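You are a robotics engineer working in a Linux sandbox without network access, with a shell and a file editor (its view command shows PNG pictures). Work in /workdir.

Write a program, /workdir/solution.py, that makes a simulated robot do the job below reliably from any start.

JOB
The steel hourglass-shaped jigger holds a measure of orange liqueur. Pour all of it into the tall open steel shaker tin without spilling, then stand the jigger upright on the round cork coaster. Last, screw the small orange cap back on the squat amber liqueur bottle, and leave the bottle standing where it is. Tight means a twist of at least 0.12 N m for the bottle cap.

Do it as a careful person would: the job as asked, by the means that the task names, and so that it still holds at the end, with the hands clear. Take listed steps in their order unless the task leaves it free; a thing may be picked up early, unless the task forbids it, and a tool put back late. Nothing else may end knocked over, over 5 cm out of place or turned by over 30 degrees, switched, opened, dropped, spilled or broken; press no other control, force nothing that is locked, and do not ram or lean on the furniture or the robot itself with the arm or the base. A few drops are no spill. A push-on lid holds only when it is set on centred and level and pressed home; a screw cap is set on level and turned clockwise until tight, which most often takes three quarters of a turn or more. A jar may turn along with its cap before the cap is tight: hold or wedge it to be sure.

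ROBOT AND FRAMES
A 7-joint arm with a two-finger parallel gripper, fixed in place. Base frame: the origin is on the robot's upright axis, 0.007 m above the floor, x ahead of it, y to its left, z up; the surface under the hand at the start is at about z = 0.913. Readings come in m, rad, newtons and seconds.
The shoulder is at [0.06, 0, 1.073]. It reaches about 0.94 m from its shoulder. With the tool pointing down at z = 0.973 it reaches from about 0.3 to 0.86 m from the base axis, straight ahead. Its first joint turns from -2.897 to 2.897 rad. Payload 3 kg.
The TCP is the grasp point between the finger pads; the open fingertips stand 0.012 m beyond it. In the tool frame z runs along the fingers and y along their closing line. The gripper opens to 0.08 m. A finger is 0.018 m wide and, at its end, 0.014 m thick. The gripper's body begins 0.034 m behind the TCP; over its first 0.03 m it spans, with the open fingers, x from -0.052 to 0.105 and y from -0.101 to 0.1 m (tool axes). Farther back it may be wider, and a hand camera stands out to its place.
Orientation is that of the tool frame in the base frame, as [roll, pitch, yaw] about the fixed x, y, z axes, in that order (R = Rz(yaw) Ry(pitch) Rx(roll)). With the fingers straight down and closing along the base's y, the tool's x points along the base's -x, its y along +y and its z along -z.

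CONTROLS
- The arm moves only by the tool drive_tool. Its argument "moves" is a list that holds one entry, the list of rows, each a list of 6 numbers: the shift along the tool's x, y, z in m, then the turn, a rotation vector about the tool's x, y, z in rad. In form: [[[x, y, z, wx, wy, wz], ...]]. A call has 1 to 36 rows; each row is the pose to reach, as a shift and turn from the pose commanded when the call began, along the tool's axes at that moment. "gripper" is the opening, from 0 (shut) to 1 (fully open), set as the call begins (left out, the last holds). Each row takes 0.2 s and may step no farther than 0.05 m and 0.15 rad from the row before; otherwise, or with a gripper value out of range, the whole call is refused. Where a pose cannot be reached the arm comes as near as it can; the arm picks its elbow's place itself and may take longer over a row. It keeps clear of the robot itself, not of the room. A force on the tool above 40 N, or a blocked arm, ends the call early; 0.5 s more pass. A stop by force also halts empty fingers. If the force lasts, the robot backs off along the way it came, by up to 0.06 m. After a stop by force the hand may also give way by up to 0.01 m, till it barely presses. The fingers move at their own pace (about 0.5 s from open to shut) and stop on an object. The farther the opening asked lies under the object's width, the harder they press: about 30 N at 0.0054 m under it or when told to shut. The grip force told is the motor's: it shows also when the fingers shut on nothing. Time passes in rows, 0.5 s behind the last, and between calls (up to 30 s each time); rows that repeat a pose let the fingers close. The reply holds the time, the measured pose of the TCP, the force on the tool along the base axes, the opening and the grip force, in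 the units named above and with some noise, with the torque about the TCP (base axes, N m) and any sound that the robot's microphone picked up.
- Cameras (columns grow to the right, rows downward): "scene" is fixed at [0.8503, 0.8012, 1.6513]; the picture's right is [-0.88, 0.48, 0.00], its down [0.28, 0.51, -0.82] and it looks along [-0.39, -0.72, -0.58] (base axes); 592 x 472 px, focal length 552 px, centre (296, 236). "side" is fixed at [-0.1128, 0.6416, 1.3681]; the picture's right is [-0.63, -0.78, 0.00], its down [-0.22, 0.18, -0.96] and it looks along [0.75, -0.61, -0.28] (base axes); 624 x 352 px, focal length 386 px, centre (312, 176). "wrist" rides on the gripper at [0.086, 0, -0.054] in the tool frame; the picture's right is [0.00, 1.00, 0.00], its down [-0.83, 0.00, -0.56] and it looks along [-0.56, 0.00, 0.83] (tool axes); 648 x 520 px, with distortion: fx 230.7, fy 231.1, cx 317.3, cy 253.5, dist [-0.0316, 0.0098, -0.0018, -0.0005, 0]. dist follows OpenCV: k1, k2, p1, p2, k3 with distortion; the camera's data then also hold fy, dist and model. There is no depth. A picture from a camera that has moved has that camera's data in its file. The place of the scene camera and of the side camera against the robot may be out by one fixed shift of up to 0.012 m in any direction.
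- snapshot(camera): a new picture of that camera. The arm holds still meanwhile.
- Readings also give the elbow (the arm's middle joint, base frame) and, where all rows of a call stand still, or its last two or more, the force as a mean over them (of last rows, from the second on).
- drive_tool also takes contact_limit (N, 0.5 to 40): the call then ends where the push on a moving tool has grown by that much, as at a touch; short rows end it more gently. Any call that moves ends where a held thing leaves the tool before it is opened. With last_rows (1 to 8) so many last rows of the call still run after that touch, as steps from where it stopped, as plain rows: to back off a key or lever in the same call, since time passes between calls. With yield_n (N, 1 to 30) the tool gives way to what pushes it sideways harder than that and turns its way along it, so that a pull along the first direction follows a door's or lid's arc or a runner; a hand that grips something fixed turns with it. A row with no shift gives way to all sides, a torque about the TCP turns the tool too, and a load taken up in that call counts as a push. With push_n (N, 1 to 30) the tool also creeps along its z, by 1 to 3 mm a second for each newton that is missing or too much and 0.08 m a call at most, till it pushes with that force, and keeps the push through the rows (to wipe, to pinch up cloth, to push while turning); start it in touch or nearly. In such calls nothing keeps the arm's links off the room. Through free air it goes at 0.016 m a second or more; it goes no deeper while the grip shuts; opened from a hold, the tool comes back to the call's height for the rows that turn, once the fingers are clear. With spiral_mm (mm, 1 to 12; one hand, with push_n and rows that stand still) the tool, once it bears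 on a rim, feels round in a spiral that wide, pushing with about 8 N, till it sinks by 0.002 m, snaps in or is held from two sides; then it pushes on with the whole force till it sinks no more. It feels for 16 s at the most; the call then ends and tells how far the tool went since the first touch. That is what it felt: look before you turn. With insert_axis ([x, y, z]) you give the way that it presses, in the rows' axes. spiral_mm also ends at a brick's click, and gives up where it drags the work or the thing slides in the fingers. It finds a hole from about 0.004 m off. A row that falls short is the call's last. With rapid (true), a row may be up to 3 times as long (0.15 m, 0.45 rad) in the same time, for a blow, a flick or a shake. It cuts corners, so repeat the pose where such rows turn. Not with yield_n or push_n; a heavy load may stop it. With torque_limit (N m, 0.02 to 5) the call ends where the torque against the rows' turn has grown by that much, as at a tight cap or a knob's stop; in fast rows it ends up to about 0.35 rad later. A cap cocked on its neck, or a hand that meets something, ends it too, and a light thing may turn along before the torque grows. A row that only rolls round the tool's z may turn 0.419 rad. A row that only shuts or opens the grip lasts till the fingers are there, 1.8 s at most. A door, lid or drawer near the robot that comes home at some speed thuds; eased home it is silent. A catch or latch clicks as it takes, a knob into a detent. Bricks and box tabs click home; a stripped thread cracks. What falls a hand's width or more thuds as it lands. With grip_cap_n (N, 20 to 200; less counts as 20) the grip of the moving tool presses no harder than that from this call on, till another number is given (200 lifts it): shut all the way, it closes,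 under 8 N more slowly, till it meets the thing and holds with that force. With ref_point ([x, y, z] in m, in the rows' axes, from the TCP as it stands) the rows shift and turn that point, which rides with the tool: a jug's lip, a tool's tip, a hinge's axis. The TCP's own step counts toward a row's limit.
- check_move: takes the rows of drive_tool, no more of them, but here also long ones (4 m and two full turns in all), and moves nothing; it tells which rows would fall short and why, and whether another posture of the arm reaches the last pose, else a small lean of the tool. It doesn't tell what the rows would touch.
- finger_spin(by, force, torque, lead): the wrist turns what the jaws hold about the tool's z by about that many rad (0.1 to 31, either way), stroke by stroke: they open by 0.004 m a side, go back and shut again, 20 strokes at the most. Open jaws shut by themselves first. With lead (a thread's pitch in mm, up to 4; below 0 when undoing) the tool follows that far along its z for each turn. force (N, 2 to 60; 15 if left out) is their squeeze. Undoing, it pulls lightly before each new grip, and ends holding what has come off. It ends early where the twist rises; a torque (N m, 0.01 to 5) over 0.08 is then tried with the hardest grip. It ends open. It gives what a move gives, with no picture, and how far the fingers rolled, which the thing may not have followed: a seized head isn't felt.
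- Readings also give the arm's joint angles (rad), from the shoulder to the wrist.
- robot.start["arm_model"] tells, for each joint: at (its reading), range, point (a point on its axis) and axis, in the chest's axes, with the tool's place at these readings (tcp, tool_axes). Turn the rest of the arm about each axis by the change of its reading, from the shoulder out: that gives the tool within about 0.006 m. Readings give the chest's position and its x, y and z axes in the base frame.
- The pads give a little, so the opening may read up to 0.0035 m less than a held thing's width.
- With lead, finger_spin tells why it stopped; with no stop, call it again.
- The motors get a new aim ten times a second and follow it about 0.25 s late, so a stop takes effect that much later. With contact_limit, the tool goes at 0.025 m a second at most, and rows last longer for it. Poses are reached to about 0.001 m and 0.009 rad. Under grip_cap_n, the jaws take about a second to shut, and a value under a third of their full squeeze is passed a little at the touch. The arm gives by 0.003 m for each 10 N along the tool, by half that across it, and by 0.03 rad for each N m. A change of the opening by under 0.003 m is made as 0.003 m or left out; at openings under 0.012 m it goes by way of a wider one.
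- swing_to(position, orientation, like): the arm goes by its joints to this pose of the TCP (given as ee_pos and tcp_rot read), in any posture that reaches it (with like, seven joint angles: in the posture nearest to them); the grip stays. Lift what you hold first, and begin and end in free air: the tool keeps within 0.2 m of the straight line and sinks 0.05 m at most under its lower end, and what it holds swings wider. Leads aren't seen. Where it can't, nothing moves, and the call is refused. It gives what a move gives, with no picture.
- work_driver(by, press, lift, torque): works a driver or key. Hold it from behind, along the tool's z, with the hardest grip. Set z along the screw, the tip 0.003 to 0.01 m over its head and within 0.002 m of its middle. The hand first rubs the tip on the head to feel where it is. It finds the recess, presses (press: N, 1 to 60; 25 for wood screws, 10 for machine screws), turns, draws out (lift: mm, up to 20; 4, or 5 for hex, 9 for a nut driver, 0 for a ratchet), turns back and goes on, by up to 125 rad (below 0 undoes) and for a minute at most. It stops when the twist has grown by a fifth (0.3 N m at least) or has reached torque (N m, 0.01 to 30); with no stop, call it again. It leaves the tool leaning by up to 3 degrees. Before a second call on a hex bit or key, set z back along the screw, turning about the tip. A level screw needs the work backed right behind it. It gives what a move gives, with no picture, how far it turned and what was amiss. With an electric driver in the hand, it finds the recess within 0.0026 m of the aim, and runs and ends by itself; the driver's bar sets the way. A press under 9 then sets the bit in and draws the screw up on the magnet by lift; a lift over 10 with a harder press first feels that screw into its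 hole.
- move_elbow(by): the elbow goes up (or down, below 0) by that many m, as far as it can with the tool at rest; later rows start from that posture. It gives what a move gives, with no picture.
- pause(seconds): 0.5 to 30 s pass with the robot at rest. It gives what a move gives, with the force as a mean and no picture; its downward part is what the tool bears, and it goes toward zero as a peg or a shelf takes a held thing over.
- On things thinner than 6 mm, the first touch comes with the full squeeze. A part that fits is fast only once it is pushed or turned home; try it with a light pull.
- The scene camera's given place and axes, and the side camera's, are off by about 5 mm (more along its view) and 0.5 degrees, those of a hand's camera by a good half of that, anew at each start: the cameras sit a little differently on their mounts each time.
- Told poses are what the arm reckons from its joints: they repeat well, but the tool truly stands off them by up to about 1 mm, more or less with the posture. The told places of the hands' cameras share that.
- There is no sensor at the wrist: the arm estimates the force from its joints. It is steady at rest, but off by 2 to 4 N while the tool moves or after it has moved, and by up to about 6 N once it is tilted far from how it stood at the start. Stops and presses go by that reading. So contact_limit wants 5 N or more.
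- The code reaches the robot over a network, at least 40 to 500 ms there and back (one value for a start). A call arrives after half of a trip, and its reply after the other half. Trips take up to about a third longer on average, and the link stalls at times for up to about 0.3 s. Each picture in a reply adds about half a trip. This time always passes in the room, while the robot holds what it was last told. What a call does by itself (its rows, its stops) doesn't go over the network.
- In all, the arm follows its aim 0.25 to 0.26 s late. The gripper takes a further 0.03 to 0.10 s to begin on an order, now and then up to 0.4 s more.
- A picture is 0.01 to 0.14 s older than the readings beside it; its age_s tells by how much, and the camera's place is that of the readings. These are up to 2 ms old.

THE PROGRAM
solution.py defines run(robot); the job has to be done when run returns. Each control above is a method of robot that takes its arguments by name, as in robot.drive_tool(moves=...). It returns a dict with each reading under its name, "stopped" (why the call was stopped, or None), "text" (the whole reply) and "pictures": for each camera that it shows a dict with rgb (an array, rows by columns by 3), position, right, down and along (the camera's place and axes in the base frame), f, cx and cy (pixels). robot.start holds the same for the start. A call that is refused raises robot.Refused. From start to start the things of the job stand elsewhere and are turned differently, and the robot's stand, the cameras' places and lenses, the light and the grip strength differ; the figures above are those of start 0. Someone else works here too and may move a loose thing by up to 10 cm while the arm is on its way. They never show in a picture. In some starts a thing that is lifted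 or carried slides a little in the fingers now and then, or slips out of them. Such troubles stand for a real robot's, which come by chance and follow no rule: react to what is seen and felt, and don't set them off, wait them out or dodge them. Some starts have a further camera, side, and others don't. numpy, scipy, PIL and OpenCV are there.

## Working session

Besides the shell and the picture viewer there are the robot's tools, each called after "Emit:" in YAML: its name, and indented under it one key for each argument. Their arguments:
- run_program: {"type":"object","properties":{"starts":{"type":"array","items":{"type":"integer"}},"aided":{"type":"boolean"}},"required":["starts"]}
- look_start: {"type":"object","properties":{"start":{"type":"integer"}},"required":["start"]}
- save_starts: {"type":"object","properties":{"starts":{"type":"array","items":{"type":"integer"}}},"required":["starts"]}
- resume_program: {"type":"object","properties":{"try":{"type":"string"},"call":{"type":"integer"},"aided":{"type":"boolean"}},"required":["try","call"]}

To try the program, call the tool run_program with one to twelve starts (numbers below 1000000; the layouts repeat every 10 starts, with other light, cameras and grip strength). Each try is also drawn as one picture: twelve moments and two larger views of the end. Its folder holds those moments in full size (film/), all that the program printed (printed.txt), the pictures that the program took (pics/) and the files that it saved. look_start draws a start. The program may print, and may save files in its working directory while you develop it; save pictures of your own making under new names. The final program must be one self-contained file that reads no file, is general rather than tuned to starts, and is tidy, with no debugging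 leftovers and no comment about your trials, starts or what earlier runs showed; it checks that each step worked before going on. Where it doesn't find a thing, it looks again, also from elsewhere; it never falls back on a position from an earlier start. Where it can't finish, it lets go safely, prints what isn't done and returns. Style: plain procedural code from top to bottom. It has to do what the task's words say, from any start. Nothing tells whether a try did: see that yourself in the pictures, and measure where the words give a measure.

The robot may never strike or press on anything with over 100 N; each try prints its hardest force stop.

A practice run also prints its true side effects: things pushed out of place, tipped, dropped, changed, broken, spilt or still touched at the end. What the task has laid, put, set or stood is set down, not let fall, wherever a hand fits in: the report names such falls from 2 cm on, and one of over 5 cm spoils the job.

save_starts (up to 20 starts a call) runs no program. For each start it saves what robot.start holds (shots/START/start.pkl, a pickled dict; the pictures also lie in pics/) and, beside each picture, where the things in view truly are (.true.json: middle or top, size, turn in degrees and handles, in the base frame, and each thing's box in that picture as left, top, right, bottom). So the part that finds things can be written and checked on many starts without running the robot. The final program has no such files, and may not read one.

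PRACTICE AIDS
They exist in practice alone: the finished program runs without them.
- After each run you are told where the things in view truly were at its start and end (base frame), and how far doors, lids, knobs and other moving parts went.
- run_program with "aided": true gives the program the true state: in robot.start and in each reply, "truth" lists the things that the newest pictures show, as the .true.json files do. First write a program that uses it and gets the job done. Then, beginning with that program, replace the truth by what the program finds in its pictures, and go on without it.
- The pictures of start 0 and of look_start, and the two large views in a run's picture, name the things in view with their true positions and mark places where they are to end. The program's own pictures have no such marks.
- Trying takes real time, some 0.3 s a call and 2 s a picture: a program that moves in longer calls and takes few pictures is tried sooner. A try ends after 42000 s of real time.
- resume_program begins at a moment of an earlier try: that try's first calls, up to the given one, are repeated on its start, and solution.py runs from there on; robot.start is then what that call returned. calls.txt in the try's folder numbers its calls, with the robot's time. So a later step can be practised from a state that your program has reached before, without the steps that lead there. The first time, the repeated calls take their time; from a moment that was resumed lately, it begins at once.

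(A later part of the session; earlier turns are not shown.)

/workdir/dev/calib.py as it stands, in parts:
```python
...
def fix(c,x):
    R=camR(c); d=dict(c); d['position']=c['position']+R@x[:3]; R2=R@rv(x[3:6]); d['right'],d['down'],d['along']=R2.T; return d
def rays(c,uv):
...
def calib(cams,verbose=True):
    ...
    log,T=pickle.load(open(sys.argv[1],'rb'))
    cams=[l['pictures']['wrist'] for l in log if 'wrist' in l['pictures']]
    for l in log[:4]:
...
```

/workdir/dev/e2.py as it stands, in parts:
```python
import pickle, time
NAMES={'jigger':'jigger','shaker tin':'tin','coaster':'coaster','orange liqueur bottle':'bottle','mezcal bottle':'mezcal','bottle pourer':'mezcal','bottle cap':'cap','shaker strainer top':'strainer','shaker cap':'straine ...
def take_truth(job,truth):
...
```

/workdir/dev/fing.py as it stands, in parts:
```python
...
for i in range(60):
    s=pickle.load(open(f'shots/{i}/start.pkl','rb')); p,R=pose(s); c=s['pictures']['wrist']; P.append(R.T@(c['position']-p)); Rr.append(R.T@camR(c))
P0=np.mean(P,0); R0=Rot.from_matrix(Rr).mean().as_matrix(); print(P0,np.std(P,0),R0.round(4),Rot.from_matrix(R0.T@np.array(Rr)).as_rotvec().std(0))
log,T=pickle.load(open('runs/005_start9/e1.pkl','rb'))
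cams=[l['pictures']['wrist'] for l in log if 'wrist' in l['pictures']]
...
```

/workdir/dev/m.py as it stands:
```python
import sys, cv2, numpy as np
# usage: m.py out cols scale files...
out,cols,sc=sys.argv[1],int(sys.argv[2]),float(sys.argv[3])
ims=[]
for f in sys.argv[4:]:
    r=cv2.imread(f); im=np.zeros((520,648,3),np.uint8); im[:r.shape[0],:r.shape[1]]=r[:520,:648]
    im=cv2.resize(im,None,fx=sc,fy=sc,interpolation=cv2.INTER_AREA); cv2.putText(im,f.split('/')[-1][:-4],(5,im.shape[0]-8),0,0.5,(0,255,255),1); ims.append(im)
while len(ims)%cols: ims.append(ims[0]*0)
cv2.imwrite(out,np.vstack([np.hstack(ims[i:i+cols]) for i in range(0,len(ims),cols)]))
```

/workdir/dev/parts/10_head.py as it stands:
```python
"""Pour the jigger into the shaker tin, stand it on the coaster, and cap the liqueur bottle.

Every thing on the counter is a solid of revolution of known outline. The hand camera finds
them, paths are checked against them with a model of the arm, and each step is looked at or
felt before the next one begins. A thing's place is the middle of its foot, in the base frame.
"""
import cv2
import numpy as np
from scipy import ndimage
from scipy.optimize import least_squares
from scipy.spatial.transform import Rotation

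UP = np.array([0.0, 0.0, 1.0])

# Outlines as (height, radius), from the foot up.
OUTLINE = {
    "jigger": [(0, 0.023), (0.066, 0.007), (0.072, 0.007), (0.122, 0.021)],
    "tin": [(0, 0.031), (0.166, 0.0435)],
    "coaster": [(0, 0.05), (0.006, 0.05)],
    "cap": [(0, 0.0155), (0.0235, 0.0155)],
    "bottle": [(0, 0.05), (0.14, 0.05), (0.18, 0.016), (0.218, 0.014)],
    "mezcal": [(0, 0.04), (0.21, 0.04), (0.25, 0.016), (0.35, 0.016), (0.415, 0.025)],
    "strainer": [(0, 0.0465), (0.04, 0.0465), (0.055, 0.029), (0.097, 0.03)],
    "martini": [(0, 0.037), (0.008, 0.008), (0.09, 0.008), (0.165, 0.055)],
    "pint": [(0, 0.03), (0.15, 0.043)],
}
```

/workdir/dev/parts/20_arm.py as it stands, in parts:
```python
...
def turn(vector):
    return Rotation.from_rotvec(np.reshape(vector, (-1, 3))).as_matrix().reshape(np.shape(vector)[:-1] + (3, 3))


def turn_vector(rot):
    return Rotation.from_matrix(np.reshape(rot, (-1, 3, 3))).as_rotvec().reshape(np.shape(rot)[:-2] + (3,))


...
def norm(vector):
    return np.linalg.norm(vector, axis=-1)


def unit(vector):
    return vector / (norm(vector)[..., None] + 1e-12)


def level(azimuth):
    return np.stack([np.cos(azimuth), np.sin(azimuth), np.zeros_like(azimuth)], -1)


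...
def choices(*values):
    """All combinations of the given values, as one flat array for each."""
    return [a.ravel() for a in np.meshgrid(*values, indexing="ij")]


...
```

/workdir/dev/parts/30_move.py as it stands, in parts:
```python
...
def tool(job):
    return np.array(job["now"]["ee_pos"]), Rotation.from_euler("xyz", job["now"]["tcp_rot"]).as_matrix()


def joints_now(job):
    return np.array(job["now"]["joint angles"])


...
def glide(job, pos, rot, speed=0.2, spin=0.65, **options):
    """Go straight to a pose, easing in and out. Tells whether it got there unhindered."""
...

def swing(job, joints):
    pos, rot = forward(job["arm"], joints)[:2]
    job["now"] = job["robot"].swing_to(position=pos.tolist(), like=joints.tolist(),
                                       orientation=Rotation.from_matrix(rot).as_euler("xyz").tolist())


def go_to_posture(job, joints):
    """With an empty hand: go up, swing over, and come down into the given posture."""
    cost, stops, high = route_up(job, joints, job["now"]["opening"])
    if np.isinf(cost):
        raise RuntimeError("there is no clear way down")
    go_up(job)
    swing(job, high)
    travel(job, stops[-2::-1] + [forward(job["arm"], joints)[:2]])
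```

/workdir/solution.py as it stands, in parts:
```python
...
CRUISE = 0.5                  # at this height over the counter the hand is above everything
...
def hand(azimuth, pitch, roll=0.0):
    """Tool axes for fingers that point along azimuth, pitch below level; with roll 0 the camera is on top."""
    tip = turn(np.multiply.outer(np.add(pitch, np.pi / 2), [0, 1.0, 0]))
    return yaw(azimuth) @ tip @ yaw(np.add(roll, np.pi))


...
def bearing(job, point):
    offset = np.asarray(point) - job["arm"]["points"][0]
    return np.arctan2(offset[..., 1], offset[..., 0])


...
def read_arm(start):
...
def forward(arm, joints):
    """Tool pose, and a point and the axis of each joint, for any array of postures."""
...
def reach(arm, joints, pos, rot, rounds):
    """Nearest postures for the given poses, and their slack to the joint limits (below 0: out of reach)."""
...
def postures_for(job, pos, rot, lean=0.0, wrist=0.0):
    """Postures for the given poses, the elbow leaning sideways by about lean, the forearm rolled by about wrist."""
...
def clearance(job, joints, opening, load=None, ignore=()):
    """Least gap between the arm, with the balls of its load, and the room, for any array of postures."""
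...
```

View /workdir/dev/z.png

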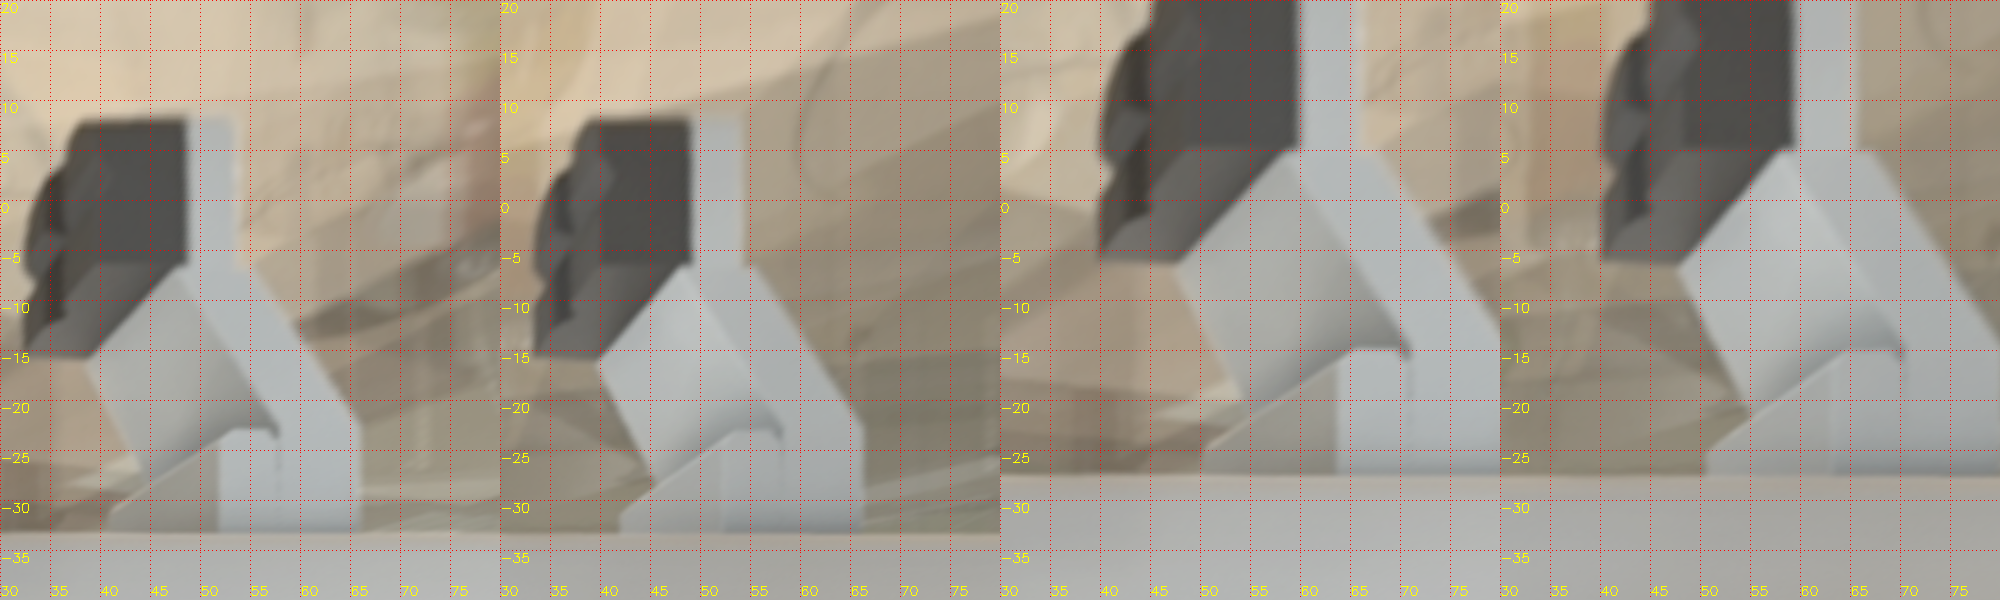

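```bash
cd /workdir && cat > dev/parts/40_see.py <<'E'


# ---------------------------------------------------------------- pictures

# Where the hand camera is meant to sit in the tool frame, and its right, down and along as columns.
MOUNT = np.array([0.08745, 0.0, -0.0533])
MOUNT_AXES = np.array([[0, -0.82693, -0.5623], [1, 0, 0], [0, -0.5623, 0.82693]])
# Straight edges of an open finger and of the hand's body, from end to end, in mm of the tool frame.
FINGER_EDGES = np.array([
    [(6.8, 41.5, 9.7), (6.8, 48.5, 9.7)], [(8.8, 48.9, -5.0), (8.8, 48.9, 7.0)],
    [(7.0, 47.7, -6.3), (-7.0, 47.6, -6.3)], [(-8.8, 41.0, -6.2), (-8.8, 46.5, -6.2)],
    [(8.8, 53.8, -5.0), (8.8, 53.8, 6.5)], [(8.9, 56.0, -8.0), (10.4, 64.0, -22.1)],
    [(-8.9, 48.3, -8.0), (-10.2, 54.5, -19.0)], [(-8.8, 39.9, -5.2), (-8.8, 39.9, -1.0)],
    [(10.5, 64.6, -24.2), (10.5, 64.6, -32.4)], [(16.0, 3.0, -35.1), (16.0, 60.0, -35.1)]]) / 1000


def project(view, points):
    """Pixels of base-frame points; those behind or far beside the camera land outside the picture."""
    local = (points - view["pos"]) @ view["rot"]
    depth = np.maximum(local[..., 2], 0.3 * norm(local[..., :2]) + 1e-9)
    x, y = local[..., 0] / depth, local[..., 1] / depth
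    k1, k2, p1, p2, k3 = view["dist"]
    r = x * x + y * y
    gain = 1 + r * (k1 + r * (k2 + r * k3))
    bent = np.stack([x * gain + 2 * p1 * x * y + p2 * (r + 2 * x * x),
                     y * gain + 2 * p2 * x * y + p1 * (r + 2 * y * y)], -1)
    return bent * view["focal"] + view["centre"]


def sample(image, pixels):
    flat = pixels.reshape(-1, 2).astype(np.float32)
    grid = np.pad(flat, ((0, 256 - len(flat) % 256), (0, 0))).reshape(-1, 256, 2)
    values = cv2.remap(image, grid, None, cv2.INTER_LINEAR)
    return values.reshape((-1,) + image.shape[2:])[:len(flat)].reshape(pixels.shape[:-1] + image.shape[2:])


def edge_tensor(rgb, blur):
    """Colour gradients as (strength, then the two parts that tell their doubled direction)."""
    smooth = np.sqrt(cv2.GaussianBlur(rgb, (0, 0), blur) + 0.02)
    gx, gy = (cv2.Scharr(smooth, -1, *order, scale=np.hypot(blur, 1) / 32) for order in ((1, 0), (0, 1)))
    return np.dstack([(gx * gx + gy * gy).mean(2), (gx * gx - gy * gy).mean(2), (2 * gx * gy).mean(2)])


def edge_field(tensor):
    """Direction of the edges, of length near 1 on any clear edge."""
    return tensor[..., 1:] / (tensor[..., :1] + 0.012 ** 2)


def make_view(picture):
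    rgb = np.asarray(picture["rgb"], np.float32) / 255
    axes = turn(turn_vector(np.array([picture["right"], picture["down"], picture["along"]]).T))
    view = {"rgb": rgb, "told": (np.array(picture["position"]), axes), "pos": np.array(picture["position"]), "rot": axes,
            "focal": np.array([picture["f"], picture.get("fy", picture["f"])]),
            "centre": np.array([picture["cx"], picture["cy"]]), "dist": picture.get("dist", np.zeros(5)),
            "tensor": edge_tensor(rgb, 0.7), "open": np.ones(rgb.shape[:2], np.float32)}
    view["field"] = edge_field(edge_tensor(rgb, 1.0))
    return view


def remount(view, pos, rot, error):
    return dict(view, pos=pos + rot @ error[:3], rot=rot @ turn(error[3:]))


def normals_of(view, points, tangents):
    along = unit(project(view, points + 0.0005 * tangents) - project(view, points))
    return along[..., ::-1] * [1, -1]


def doubled(normals):
    return np.stack([normals[..., 0] ** 2 - normals[..., 1] ** 2, 2 * normals[..., 0] * normals[..., 1]], -1)


def edge_support(view, points, tangents, shifts):
    """For each shift of the points: how well edges run along them, summed, and how many are in view."""
    pixels = project(view, points + shifts[:, None])
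    seen = sample(view["open"], pixels)
    agree = (sample(view["field"], pixels) * doubled(normals_of(view, points, tangents))).sum(-1)
    return (agree * seen).sum(1), seen.sum(1)


def nearest_edges(view, points, tangents, span):
    """The edge that runs along each point within span pixels: its pixel, its normal and its weight."""
    pixels, normals = project(view, points), normals_of(view, points, tangents)
    offsets = np.arange(-span - 1, span + 1.01, 0.25)
    tensor = sample(view["tensor"], pixels[:, None] + offsets[:, None] * normals[:, None])
    power = np.maximum(0, (tensor[..., 1:] * doubled(normals)[:, None]).sum(-1))
    power = np.sqrt(ndimage.gaussian_filter1d(power, 1.6, axis=1, mode="nearest"))
    before, at, after = power[:, :-2], power[:, 1:-1], power[:, 2:]
    merit = (at > before) * (at >= after) * at ** 2 / (at ** 2 + 0.025 ** 2)
    pick = np.arange(len(points)), np.argmax(merit * np.exp(-0.5 * (offsets[1:-1] / span) ** 2), 1)
    fraction = (before - after)[pick] / np.minimum((before - 2 * at + after)[pick], -1e-9) / 2
    found = pixels + (offsets[1:-1][pick[1]] + 0.25 * np.clip(fraction, -1, 1))[:, None] * normals
    return found, normals, merit[pick] * (sample(view["open"], found) > 0.99)


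def fit_edges(model, guess, spread, spans=(3, 2, 1.5)):
    """Parameters near guess at which model(parameters), a list of (view, points, tangents), lies on edges."""
    values = guess
    for span in spans:
        targets = [nearest_edges(*part, span) for part in model(values)]

        def misfit(trial):
            parts = []
            for (view, points, _), (found, normals, weight) in zip(model(trial), targets):
                miss = ((project(view, points) - found) * normals).sum(1) / (0.35 * span)
                parts.append(np.sign(miss) * np.sqrt(weight * np.log1p(miss ** 2)))
            return np.concatenate(parts + [(trial - guess) / spread])

        values = least_squares(misfit, values, x_scale=0.001, xtol=1e-6, ftol=1e-4, max_nfev=15).x
    return values


def mount_error(views):
    """How the hand camera sits off its told place (shift, then turn), from the open fingers in its pictures."""
    ends = np.vstack([FINGER_EDGES, FINGER_EDGES * [1, -1, 1]])
    points = np.linspace(ends[:, 0], ends[:, 1], 7, axis=1).reshape(-1, 3)
    tangents = np.repeat(unit(ends[:, 1] - ends[:, 0]), 7, 0)
    shifts = np.stack(choices(np.arange(-11, 12), np.arange(-11, 12), np.arange(-15, 16)), 1) / 1000
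    support = sum(edge_support(remount(view, MOUNT, MOUNT_AXES, np.zeros(6)), points[::2], tangents[::2],
                               -shifts @ MOUNT_AXES.T)[0] for view in views)
    guess = np.r_[shifts[np.argmax(support)], 0, 0, 0]
    spread = np.array([0.01, 0.01, 0.01, 0.004, 0.004, 0.004]) / np.sqrt(len(views))
    return fit_edges(lambda error: [(remount(view, MOUNT, MOUNT_AXES, error), points, tangents) for view in views],
                     guess, spread)
E
cat > dev/mk.sh <<'E'
#!/bin/bash
cd /workdir; cat dev/parts/[1-8]*.py > dev/core.py
E
chmod +x dev/mk.sh; dev/mk.sh; cat > dev/t_fing.py <<'E'
import sys; sys.path.insert(0,'dev')
import core, pickle, time
from core import *
V=[make_view(pickle.load(open(f'shots/{i}/start.pkl','rb'))['pictures']['wrist']) for i in range(60)]
for it in range(3):
    t=time.time(); E=np.array([mount_error([v]) for v in V]); print('mean',(E.mean(0)*1e3).round(2),'sd',(E.std(0)*1e3).round(2),'max',(abs(E).max(0)*1e3).round(1),time.time()-t)
    F=core.FINGER_EDGES; ends=np.vstack([F,F*[1,-1,1]]); pts=np.linspace(ends[:,0],ends[:,1],7,axis=1).reshape(-1,3); tg=np.repeat(unit(ends[:,1]-ends[:,0]),7,0)
    d=unit(np.cross(tg,pts-MOUNT)); d[70:]*=-1
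    res=[];W=[]
    for v,e in zip(V,E):
        w=remount(v,MOUNT,MOUNT_AXES,e); f,n,wt=nearest_edges(w,pts,tg,2)
        px=((project(w,pts+0.001*d)-project(w,pts))*n).sum(1)
        r=((f-project(w,pts))*n).sum(1)/px; r[wt<0.4]=np.nan; res.append(r)
    res=np.array(res).reshape(60,2,10,7); m=np.nanmedian(res,axis=(0,1))
    print(np.nanmedian(res,axis=(0,3)).round(2),np.nanmedian(abs(res-m),axis=(0,1,3)).round(2))
    for k in range(10):
        a,b=np.polyfit(np.linspace(0,1,7),m[k],1); F[k,0]+=d[k*7]*b/1e3; F[k,1]+=d[k*7+6]*(a+b)/1e3
print((F*1e3).round(2).tolist())
for f in('runs/005_start9/e1.pkl','runs/006_start38/e2.pkl'):
    log,T=pickle.load(open(f,'rb')); vs=[make_view(l['pictures']['wrist']) for l in log if 'wrist' in l['pictures']]
    for sl in(slice(0,4),slice(4,8),slice(8,12)): print((mount_error(vs[sl])*1e3).round(2))
import calib; calib.calib([l['pictures']['wrist'] for l in log[:-4]])
E
python3 dev/t_fing.py
```

```text
mean [ 0.17  1.55 -0.16 -6.36  0.14 -0.49] sd [1.46 1.59 3.48 2.64 1.98 2.56] max [ 3.9  4.7  7.5 11.7  4.6  5.8] 6.106973171234131
[[ 0.34  0.06  0.14 -0.02  0.16  0.02  0.08  0.08  0.02 -0.02]
 [ 0.26  0.05  0.06  0.08  0.02  0.02  0.02  0.09 -0.07 -0.14]] [0.08 0.03 0.04 0.07 0.08 0.04 0.06 0.07 0.04 0.08]
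mean [ 0.17  1.63 -0.2  -5.28  0.11 -0.37] sd [1.43 1.61 3.49 2.69 1.93 2.6 ] max [ 3.7  4.8  7.4 10.7  4.4  6.6] 6.17572808265686
[[ 0.05  0.01  0.05 -0.04  0.06 -0.02  0.04  0.01 -0.    0.01]
 [-0.01 -0.02 -0.02  0.07 -0.08  0.01 -0.01 -0.   -0.07 -0.08]] [0.05 0.03 0.04 0.07 0.08 0.05 0.04 0.07 0.04 0.07]
mean [ 0.17  1.72 -0.24 -4.21  0.16 -0.38] sd [1.42 1.61 3.48 2.71 1.92 2.59] max [3.7 4.9 7.5 9.6 4.5 6.6] 6.330276250839233
[[ 0.04  0.01  0.04 -0.05  0.05 -0.01  0.03  0.01  0.    0.02]
 [-0.02 -0.02 -0.03  0.07 -0.09  0.02 -0.01 -0.   -0.06 -0.07]] [0.05 0.03 0.04 0.07 0.08 0.05 0.04 0.07 0.04 0.07]
[[[6.97, 41.5, 9.92], [7.04, 48.5, 10.0]], [[8.81, 48.91, -5.0], [8.74, 48.8, 7.0]], [[7.0, 47.72, -6.32], [-7.0, 47.69, -6.39]], [[-8.74, 41.0, -6.08], [-8.79, 46.5, -6.19]], [[8.78, 53.78, -5.0], [8.7, 53.65, 6.5]], [[8.92, 56.01, -7.99], [10.39, 63.99, -22.11]], [[-8.97, 48.2, -8.05], [-10.08, 54.67, -18.92]], [[-8.82, 39.86, -5.2], [-8.84, 39.81, -1.0]], [[10.48, 64.58, -24.2], [10.46, 64.56, -32.4]], [[15.97, 3.0, -35.23], [15.98, 60.0, -35.19]]]
[ 2.32  1.68 -5.83  0.12 -2.22 -3.06]
[ 2.44  1.74 -5.75 -0.08 -2.91 -2.11]
[ 2.25  1.45 -5.54 -4.42 -1.56 -2.84]
[-1.58  1.47  0.66  3.13 -1.97  0.07]
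[-1.53  1.28  0.64  2.31 -1.96  0.52]
[-1.55  1.35  0.57  3.25 -1.76  0.26]
4876 458 0.305 [-1.4   1.42  0.59  6.37 -2.02  0.83] [0.2  0.27 0.27 0.39 0.28 0.41]
```

```bash
cd /workdir && cat > dev/t_prof.py <<'E'
import sys; sys.path.insert(0,'dev')
import core, pickle, time
from core import *
F=np.array([[[6.97, 41.5, 9.92], [7.04, 48.5, 10.0]], [[8.81, 48.91, -5.0], [8.74, 48.8, 7.0]], [[7.0, 47.72, -6.32], [-7.0, 47.69, -6.39]], [[-8.74, 41.0, -6.08], [-8.79, 46.5, -6.19]], [[8.78, 53.78, -5.0], [8.7, 53.65, 6.5]], [[8.92, 56.01, -7.99], [10.39, 63.99, -22.11]], [[-8.97, 48.2, -8.05], [-10.08, 54.67, -18.92]], [[-8.82, 39.86, -5.2], [-8.84, 39.81, -1.0]], [[10.48, 64.58, -24.2], [10.46, 64.56, -32.4]], [[15.97, 3.0, -35.23], [15.98, 60.0, -35.19]]])/1e3
a=remount({},MOUNT,MOUNT_AXES,np.array([0.17,1.75,-0.24,-3.8,0,0])/1e3); b=remount({},MOUNT,MOUNT_AXES,np.array([0.17,1.85,-0.3,-0.3,0,0])/1e3)
F=((F-a['pos'])@a['rot'])@b['rot'].T+b['pos']
rows=['['+', '.join('('+', '.join(f'{v*1e3:.2f}' for v in p)+')' for p in e)+']' for e in F]
txt='FINGER_EDGES = np.array([\n'+',\n'.join('    '+', '.join(rows[i:i+2]) for i in range(0,10,2))+']) / 1000'
import re; s=open('dev/parts/40_see.py').read(); s=re.sub(r'FINGER_EDGES = np.array\(\[.*?\) / 1000',txt,s,flags=re.S); s=s.replace('0.004, 0.004, 0.004]','0.003, 0.003, 0.003]'); open('dev/parts/40_see.py','w').write(s)
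core.FINGER_EDGES=F
log,T=pickle.load(open('runs/006_start38/e2.pkl','rb')); vs=[make_view(l['pictures']['wrist']) for l in log]
e=mount_error(vs[:6]); print((e*1e3).round(2)); vs=[remount(v,*v['told'],e) for v in vs]
print([(i,l['tag']) for i,l in enumerate(log)])
def prof(v,c,z0,z1,rm,s):
    z,r=np.mgrid[z1:z0:-1/s,-rm:rm:1/s]/1000
    d=v['pos']-c; D=norm(d[:2]); a=np.arctan2(d[1],d[0])+np.sign(r)*np.arccos(abs(r)/D)
    t=(255*sample(v['rgb'],project(v,c+abs(r)[...,None]*level(a)+z[...,None]*UP))).astype(np.uint8)
    st=10 if s<6 else 5
    for k in range(0,z1,st):
        y=int((z1-k)*s)
        if y<len(t): t[y,::5]=(0,255,255); cv2.putText(t,str(k),(0,y),0,.35,(0,0,255))
    for k in range(-rm//st*st+st,rm,st): t[::5,int((k+rm)*s)]=(0,255,255) if k else (255,0,255)
    return np.pad(t,((0,900-len(t)),(0,4),(0,0)))
tiles=[prof(vs[11],T['jigger'],-5,128,30,6.5),prof(vs[12],T['cap'],-5,30,20,8),prof(vs[13],T['tin'],-5,175,50,4),prof(vs[14],T['bottle'],-5,225,55,3.8),prof(vs[15],T['bottle'],150,225,25,10)]
cv2.imwrite('dev/z.png',np.hstack(tiles)[:,:,::-1])
tiles=[prof(vs[18],T['mezcal'],-5,425,50,2),prof(vs[19],T['strainer'],-5,105,55,4),prof(vs[20],T['martini'],-5,175,60,4)]
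cv2.imwrite('dev/z2.png',np.hstack(tiles)[:,:,::-1])
E
python3 dev/t_prof.py
```

```text
[-1.56  1.51  0.6   6.23 -1.97  0.18]
[(0, 'survey'), (1, 'survey'), (2, 'survey'), (3, 'survey'), (4, 'survey'), (5, 'survey'), (6, 'survey'), (7, 'survey'), (8, 'strainer'), (9, 'cap'), (10, 'martini'), (11, 'jigger'), (12, 'cap'), (13, 'tin'), (14, 'bottle'), (15, 'bottle'), (16, 'bottle'), (17, 'bottle'), (18, 'mezcal'), (19, 'strainer'), (20, 'martini'), (21, 'jigger'), (22, 'jaws'), (23, 'jaws'), (24, 'jaws'), (25, 'jaws')]
```

View /workdir/dev/z.png

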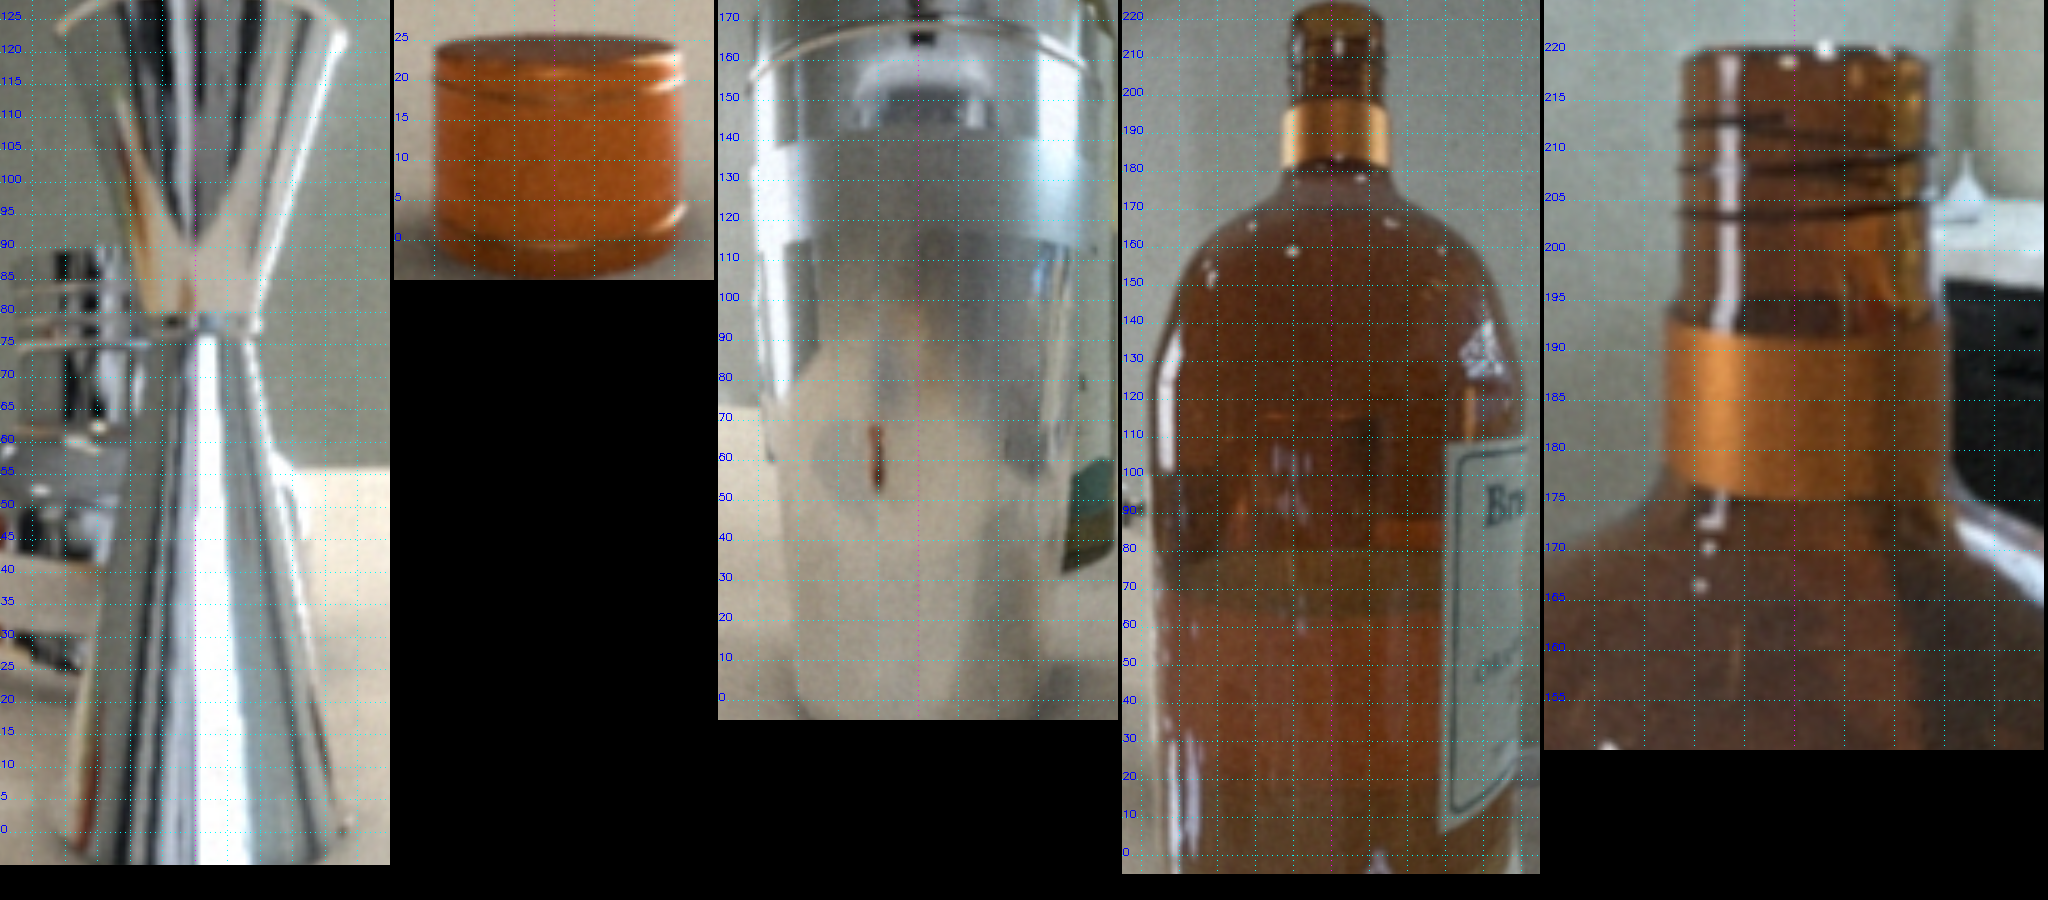

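View /workdir/dev/z2.png

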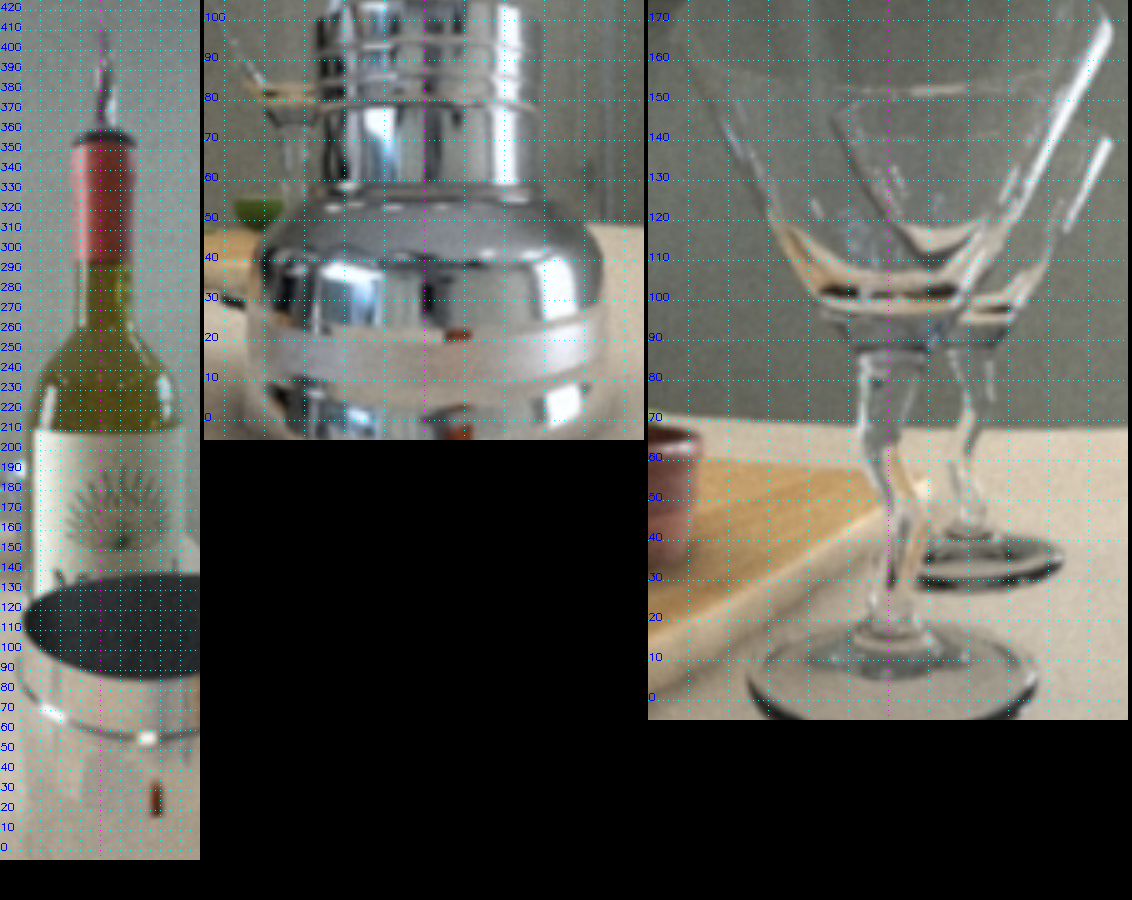

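```bash
cd /workdir && python3 - <<'E'
import re
p='dev/parts/10_head.py'; s=open(p).read()
s=s[:s.index('OUTLINE = {')]+'''OUTLINE = {
    "jigger": [(0, 0.0212), (0.0775, 0.0085), (0.1217, 0.0228)],
    "tin": [(0, 0.0303), (0.07, 0.0385), (0.115, 0.0418), (0.14, 0.043), (0.166, 0.0435)],
    "coaster": [(0, 0.05), (0.006, 0.05)],
    "cap": [(0, 0.0156), (0.0236, 0.0156)],
    "bottle": [(0, 0.046), (0.115, 0.048), (0.135, 0.046), (0.15, 0.042), (0.16, 0.036), (0.17, 0.023),
               (0.177, 0.0143), (0.193, 0.0143), (0.194, 0.0125), (0.218, 0.0125)],
    "mezcal": [(0, 0.037), (0.21, 0.038), (0.235, 0.034), (0.25, 0.025), (0.265, 0.015), (0.355, 0.016),
               (0.415, 0.028)],
    "strainer": [(0, 0.0465), (0.043, 0.044), (0.056, 0.028), (0.097, 0.029)],
    "martini": [(0, 0.036), (0.005, 0.036), (0.012, 0.01), (0.088, 0.01), (0.165, 0.055)],
    "pint": [(0, 0.03), (0.15, 0.0425)],
}
'''
open(p,'w').write(s)
p='dev/parts/30_move.py'; s=open(p).read()
a=s.index('def swing('); b=s.index('def go_to_posture')
s=s[:a]+'''def swing(job, joints):
    """Change to another posture at cruising height, in short swings that stay over everything."""
    arm, start = job["arm"], joints_now(job)
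    count = int(np.max(np.abs(joints - start) * [1, 1, 1, 1, 1, 1, 0.5]) / 0.7) + 1
    way = np.linspace(start, joints, count + 1)
    pos, rot = forward(arm, way)[:2]
    for extra in (0.0, 0.05, 0.1, 0.15):
        pos[1:-1, 2] = np.maximum(pos[1:-1, 2], job["counter"] + CRUISE + extra)
        way = reach(arm, way, pos, rot, 10)[0]
        gaps = clearance(job, np.linspace(way[:-1], way[1:], 12, axis=1).reshape(-1, 7), job["now"]["opening"])
        if gaps.min() >= 0.8 * min(gaps[0], gaps[-1], 0.04):
            break
    else:
        raise RuntimeError("there is no clear way across")
    for posture in way[1:]:
        pos, rot = forward(arm, posture)[:2]
        job["now"] = job["robot"].swing_to(position=pos.tolist(), like=posture.tolist(),
                                           orientation=Rotation.from_matrix(rot).as_euler("xyz").tolist())


'''+s[b:]
open(p,'w').write(s)
E
dev/mk.sh; cat > dev/e3.py <<'E'

import pickle
def run(robot):
    s=robot.start
    job=dict(robot=robot,now=s,arm=read_arm(s),things={},counter=0.925,tables={})
    log=[s]
    def snap(tag):
        r=robot.snapshot(camera='wrist'); d=dict(job['now']); d['pictures']=r['pictures']; d['truth']=r['truth']; d['tag']=tag; log.append(d)
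    p,R=tool(job); glide(job,np.r_[p[:2],job['counter']+CRUISE],R)
    b=[bearing(job,t.get('centre',t.get('top'))) for t in s['truth'] if t['name'] in('jigger','coaster','shaker tin','orange liqueur bottle')]; c=(min(b)+max(b))/2
    for az,r,pitch,roll in[(-0.5,.46,1.5,np.pi),(0,.46,1.5,np.pi),(0.5,.46,1.5,np.pi),(0.35,.6,.9,0),(0,.6,.9,0),(-0.35,.6,.9,0)]:
        az+=c; pos=job['arm']['points'][0]+r*level(az); pos[2]=job['counter']+CRUISE
        q,sl=postures_for(job,pos,hand(az,pitch,roll)); swing(job,q); snap('survey')
    pickle.dump(log,open('e3.pkl','wb'))
E
cat dev/core.py dev/e3.py > solution.py
```

```text
(no output)
```

Emit:
run_program:
  starts: [0,1,2,53,4,5,6,7,8,19,11,17]
  aided: true

```text
start 0: the program ran to its end; ended at 25 s after 16 calls; force stops 0; side effects: none; picture: runs/007_start0/film.png
truly, at the start (base frame, m): jigger middle [0.756, 0.281, 0.974], turned -111.0 degrees; shaker tin middle [0.602, 0.198, 0.996], turned 163.0 degrees; coaster top [0.427, 0.254, 0.919], turned 160.0 degrees; orange liqueur bottle middle [0.747, -0.028, 1.022], turned -75.0 degrees; martini glass middle [0.383, 0.454, 0.996], turned 115.0 degrees
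truly, at the end (base frame, m): jigger middle [0.756, 0.281, 0.974], turned -111.0 degrees; shaker tin middle [0.602, 0.198, 0.996], turned 163.0 degrees; coaster top [0.427, 0.254, 0.919], turned 160.0 degrees; orange liqueur bottle middle [0.747, -0.028, 1.022], turned -75.0 degrees; bottle pourer middle [0.865, 0.039, 1.286], turned -135.0 degrees

start 1: the program ran to its end; ended at 26 s after 15 calls; force stops 0; side effects: none; picture: runs/007_start1/film.png
truly, at the start (base frame, m): jigger middle [0.36, 0.5, 0.976], turned -10.0 degrees; shaker tin middle [0.684, 0.408, 0.998], turned -160.0 degrees; coaster top [0.319, 0.653, 0.921], turned 139.0 degrees; orange liqueur bottle middle [0.367, 0.222, 1.024], turned -162.0 degrees; bottle pourer middle [0.494, 0.266, 1.287], turned -178.0 degrees; mezcal bottle middle [0.494, 0.266, 1.09], turned -178.0 degrees
truly, at the end (base frame, m): jigger middle [0.36, 0.5, 0.976], turned -10.0 degrees; shaker tin middle [0.684, 0.408, 0.998], turned -160.0 degrees; coaster top [0.319, 0.653, 0.921], turned 139.0 degrees; orange liqueur bottle middle [0.367, 0.222, 1.024], turned -162.0 degrees; bottle pourer middle [0.494, 0.266, 1.287], turned -178.0 degrees; mezcal bottle middle [0.494, 0.266, 1.09], turned -178.0 degrees

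start 2: the program ran to its end; ended at 24 s after 15 calls; force stops 0; side effects: none; picture: runs/007_start2/film.png
truly, at the start (base frame, m): jigger middle [0.656, 0.132, 0.975], turned 29.0 degrees; shaker tin middle [0.683, 0.297, 0.997], turned -41.0 degrees; coaster top [0.472, 0.363, 0.92], turned -136.0 degrees; orange liqueur bottle middle [0.784, 0.18, 1.023], turned -81.0 degrees
truly, at the end (base frame, m): jigger middle [0.656, 0.132, 0.975], turned 29.0 degrees; shaker tin middle [0.683, 0.297, 0.997], turned -41.0 degrees; coaster top [0.472, 0.363, 0.92], turned -136.0 degrees; orange liqueur bottle middle [0.784, 0.18, 1.023], turned -81.0 degrees; bottle pourer middle [0.895, 0.108, 1.287], turned -135.0 degrees

start 53: the program ran to its end; ended at 18 s after 15 calls; force stops 0; side effects: none; picture: runs/007_start53/film.png
truly, at the start (base frame, m): jigger middle [0.636, 0.068, 0.99], turned -145.0 degrees; shaker tin middle [0.853, 0.293, 1.012], turned -165.0 degrees; coaster top [0.468, 0.213, 0.935], turned -84.0 degrees; orange liqueur bottle middle [0.735, -0.056, 1.038], turned 113.0 degrees; bottle pourer middle [0.868, 0.019, 1.302], turned -134.0 degrees; mezcal bottle middle [0.868, 0.019, 1.104], turned -134.0 degrees
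truly, at the end (base frame, m): jigger middle [0.636, 0.068, 0.99], turned -145.0 degrees; shaker tin middle [0.853, 0.293, 1.012], turned -165.0 degrees; coaster top [0.468, 0.213, 0.935], turned -84.0 degrees; orange liqueur bottle middle [0.735, -0.056, 1.038], turned 113.0 degrees; bottle pourer middle [0.868, 0.019, 1.302], turned -134.0 degrees

start 4: the program ran to its end; ended at 20 s after 16 calls; force stops 0; side effects: none; picture: runs/007_start4/film.png
truly, at the start (base frame, m): jigger middle [0.616, 0.257, 0.982], turned 46.0 degrees; shaker tin middle [0.894, 0.363, 1.004], turned 105.0 degrees; coaster top [0.505, 0.382, 0.927], turned -82.0 degrees; orange liqueur bottle middle [0.849, -0.023, 1.03], turned -91.0 degrees; martini glass middle [0.393, 0.522, 1.003], turned 117.0 degrees
truly, at the end (base frame, m): jigger middle [0.616, 0.257, 0.982], turned 46.0 degrees; shaker tin middle [0.894, 0.363, 1.004], turned 105.0 degrees; coaster top [0.505, 0.382, 0.927], turned -82.0 degrees; orange liqueur bottle middle [0.849, -0.023, 1.03], turned -91.0 degrees; bottle pourer middle [0.889, 0.124, 1.294], turned -133.0 degrees

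start 5: the program ran to its end; ended at 24 s after 16 calls; force stops 0; side effects: none; picture: runs/007_start5/film.png
truly, at the start (base frame, m): jigger middle [0.682, 0.095, 0.99], turned 61.0 degrees; shaker tin middle [0.769, 0.387, 1.012], turned -26.0 degrees; coaster top [0.458, 0.318, 0.935], turned -27.0 degrees; orange liqueur bottle middle [0.836, 0.238, 1.038], turned -68.0 degrees; martini glass middle [0.385, 0.476, 1.012], turned 117.0 degrees; egg middle [0.234, 0.542, 0.965], turned -21.0 degrees; garnish board middle [0.19, 0.513, 0.953], turned 139.0 degrees; terracotta dish middle [0.309, 0.564, 0.965], turned 137.0 degrees
truly, at the end (base frame, m): jigger middle [0.682, 0.095, 0.99], turned 61.0 degrees; shaker tin middle [0.769, 0.387, 1.012], turned -26.0 degrees; coaster top [0.458, 0.318, 0.935], turned -27.0 degrees; orange liqueur bottle middle [0.836, 0.238, 1.038], turned -68.0 degrees; bottle pourer middle [0.878, 0.074, 1.302], turned -133.0 degrees; mezcal bottle middle [0.878, 0.074, 1.104], turned -133.0 degrees

start 6: the program ran to its end; ended at 21 s after 15 calls; force stops 0; side effects: none; picture: runs/007_start6/film.png
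truly, at the start (base frame, m): jigger middle [0.553, 0.247, 0.985], turned -129.0 degrees; shaker tin middle [0.773, 0.473, 1.007], turned -1.0 degrees; coaster top [0.494, 0.353, 0.93], turned 32.0 degrees; orange liqueur bottle middle [0.768, 0.042, 1.033], turned 143.0 degrees
truly, at the end (base frame, m): jigger middle [0.553, 0.247, 0.985], turned -129.0 degrees; shaker tin middle [0.773, 0.473, 1.007], turned -1.0 degrees; coaster top [0.494, 0.353, 0.93], turned 32.0 degrees; orange liqueur bottle middle [0.768, 0.042, 1.033], turned 143.0 degrees; bottle pourer middle [0.924, 0.133, 1.297], turned -128.0 degrees

start 7: the program ran to its end; ended at 20 s after 16 calls; force stops 0; side effects: none; picture: runs/007_start7/film.png
truly, at the start (base frame, m): jigger middle [0.359, 0.468, 0.987], turned 94.0 degrees; shaker tin middle [0.689, 0.241, 1.009], turned 43.0 degrees; coaster top [0.407, 0.604, 0.932], turned -94.0 degrees; orange liqueur bottle middle [0.378, 0.294, 1.035], turned 65.0 degrees
truly, at the end (base frame, m): jigger middle [0.359, 0.468, 0.987], turned 94.0 degrees; shaker tin middle [0.689, 0.241, 1.009], turned 43.0 degrees; coaster top [0.407, 0.604, 0.932], turned -94.0 degrees; orange liqueur bottle middle [0.378, 0.294, 1.035], turned 65.0 degrees; bottle pourer middle [0.524, 0.161, 1.299], turned -178.0 degrees; mezcal bottle middle [0.524, 0.161, 1.101], turned -178.0 degrees

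start 8: the program ran to its end; ended at 18 s after 15 calls; force stops 0; side effects: none; picture: runs/007_start8/film.png
truly, at the start (base frame, m): jigger middle [0.535, 0.398, 0.977], turned -47.0 degrees; shaker tin middle [0.785, 0.224, 0.999], turned 128.0 degrees; coaster top [0.427, 0.343, 0.922], turned -145.0 degrees; orange liqueur bottle middle [0.727, 0.049, 1.025], turned -41.0 degrees
truly, at the end (base frame, m): jigger middle [0.535, 0.398, 0.977], turned -47.0 degrees; shaker tin middle [0.785, 0.224, 0.999], turned 128.0 degrees; coaster top [0.427, 0.343, 0.922], turned -145.0 degrees; orange liqueur bottle middle [0.727, 0.049, 1.025], turned -41.0 degrees; bottle pourer middle [0.881, 0.133, 1.289], turned -129.0 degrees

start 19: the program ran to its end; ended at 20 s after 15 calls; force stops 0; side effects: none; picture: runs/007_start19/film.png
truly, at the start (base frame, m): jigger middle [0.484, 0.145, 0.99], turned -32.0 degrees; shaker tin middle [0.74, 0.225, 1.012], turned -35.0 degrees; coaster top [0.466, 0.319, 0.935], turned 123.0 degrees; orange liqueur bottle middle [0.715, -0.017, 1.038], turned 68.0 degrees
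truly, at the end (base frame, m): jigger middle [0.484, 0.145, 0.99], turned -32.0 degrees; shaker tin middle [0.74, 0.225, 1.012], turned -35.0 degrees; coaster top [0.466, 0.319, 0.935], turned 123.0 degrees; orange liqueur bottle middle [0.715, -0.017, 1.038], turned 68.0 degrees; bottle pourer middle [0.836, 0.049, 1.302], turned -133.0 degrees; mezcal bottle middle [0.836, 0.049, 1.104], turned -133.0 degrees

start 11: the program ran to its end; ended at 18 s after 15 calls; force stops 0; side effects: none; picture: runs/007_start11/film.png
truly, at the start (base frame, m): jigger middle [0.308, 0.548, 0.982], turned -10.0 degrees; shaker tin middle [0.632, 0.456, 1.004], turned -160.0 degrees; coaster top [0.267, 0.701, 0.927], turned 139.0 degrees; orange liqueur bottle middle [0.315, 0.27, 1.03], turned -162.0 degrees; bottle pourer middle [0.442, 0.314, 1.294], turned -178.0 degrees; mezcal bottle middle [0.442, 0.314, 1.096], turned -178.0 degrees; pint glass middle [0.634, 0.119, 0.996], turned 92.0 degrees
truly, at the end (base frame, m): jigger middle [0.308, 0.548, 0.982], turned -10.0 degrees; shaker tin middle [0.632, 0.456, 1.004], turned -160.0 degrees; coaster top [0.267, 0.701, 0.927], turned 139.0 degrees; orange liqueur bottle middle [0.315, 0.27, 1.03], turned -162.0 degrees; bottle pourer middle [0.442, 0.314, 1.294], turned -178.0 degrees; mezcal bottle middle [0.442, 0.314, 1.096], turned -178.0 degrees

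start 17: the program crashed; ended at 11 s after 8 calls; force stops 0; side effects: none; picture: runs/007_start17/film.png
truly, at the start (base frame, m): jigger middle [0.139, 0.45, 0.975], turned 139.0 degrees; shaker tin middle [0.532, 0.522, 0.997], turned 88.0 degrees; coaster top [0.076, 0.579, 0.92], turned -49.0 degrees; orange liqueur bottle middle [0.275, 0.339, 1.023], turned 110.0 degrees; martini glass middle [-0.019, 0.753, 0.996], turned 117.0 degrees; coaster middle [0.076, 0.579, 0.917], turned -49.0 degrees; shaker cap middle [0.187, 0.724, 0.999], turned 137.0 degrees
truly, at the end (base frame, m): jigger middle [0.139, 0.45, 0.975], turned 139.0 degrees; shaker tin middle [0.532, 0.522, 0.997], turned 88.0 degrees; coaster top [0.076, 0.579, 0.92], turned -49.0 degrees; orange liqueur bottle middle [0.275, 0.339, 1.023], turned 110.0 degrees; bottle pourer middle [0.472, 0.349, 1.286], turned -133.0 degrees
Traceback (most recent call last):
  File "solution.py", line 487, in run
    q,sl=postures_for(job,pos,hand(az,pitch,roll)); swing(job,q); snap('survey')
                                                    ~~~~~^^^^^^^
  File "solution.py", line 339, in swing
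    job["now"] = job["robot"].swing_to(position=pos.tolist(), like=posture.tolist(),
                 ~~~~~~~~~~~~~~~~~~~~~^^^^^^^^^^^^^^^^^^^^^^^^^^^^^^^^^^^^^^^^^^^^^^
Refused: it found no way there; nothing moved
```

```bash
cd /workdir; cat runs/007_start17/calls.txt | tr '\n' ';'; python3 - <<'E'
import sys; sys.path.insert(0,'dev')
from core import *
import pickle
np.set_printoptions(precision=3,suppress=True,linewidth=150)
s=pickle.load(open('shots/17/start.pkl','rb'))
job=dict(now=s,arm=read_arm(s),things={},counter=0.925,tables={})
b=[bearing(job,np.array(p+[0])) for p in([.139,.45],[.532,.522],[.076,.579],[.275,.339])]; c=(min(b)+max(b))/2
Q=[]
for az,r,pitch,roll in[(0.5,.46,1.5,np.pi),(0.35,.6,.9,0)]:
    az+=c; pos=job['arm']['points'][0]+r*level(az); pos[2]=job['counter']+CRUISE
    Q.append(postures_for(job,pos,hand(az,pitch,roll))[0])
for q in np.linspace(*Q,4): print(q,forward(job['arm'],q)[0],Rotation.from_matrix(forward(job['arm'],q)[1]).as_euler('xyz'))
s=pickle.load(open('shots/53/start.pkl','rb')); print(s['joint angles'],s['ee_pos'])
for i in(54,21,38): s=pickle.load(open(f'shots/{i}/start.pkl','rb')); print(s['joint angles'],s['ee_pos'])
E
```

```text
1 2.5 s drive_tool;2 4.6 s swing_to;3 6.7 s swing_to;4 8.5 s swing_to;5 8.6 s snapshot;6 11.0 s swing_to;7 11.1 s snapshot;[ 1.689 -0.14  -0.     1.304 -0.     1.907  0.   ] [0.006 0.457 1.425] [-3.142  0.071 -1.452]
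[ 1.639 -0.145 -0.     1.398 -0.     1.617 -1.047] [0.025 0.514 1.42 ] [-2.906  0.134 -0.439]
[ 1.589 -0.149 -0.     1.492 -0.     1.327 -2.094] [0.05  0.562 1.42 ] [-2.726 -0.229  0.494]
[ 1.539 -0.153 -0.     1.586 -0.     1.038 -3.142] [0.079 0.6   1.425] [-3.142 -0.671  1.539]
[-0.003, -0.154, -0.009, 1.525, -0.002, 1.772, -0.012] [0.541, -0.0064, 1.3472]
[-0.168, -0.171, -0.049, 1.564, -0.009, 1.749, -0.216] [0.5268, -0.1062, 1.3405]
[1.138, -0.115, 0.017, 1.546, 0.002, 1.71, 1.155] [0.2616, 0.46, 1.3248]
[-0.01, -0.279, 0.005, 1.515, 0.003, 1.904, -0.003] [0.4765, -0.0014, 1.3962]
```

```bash
cd /workdir && python3 dev/m.py dev/z.png 4 0.75 $(for s in 0 1 2 53 4 5 6 7 8 19 11; do ls runs/007_start$s/pics/*wrist.png | sed -n "$(( s%2==0 ? 3 : 6 ))p"; done)
```

```text
(no output)
```

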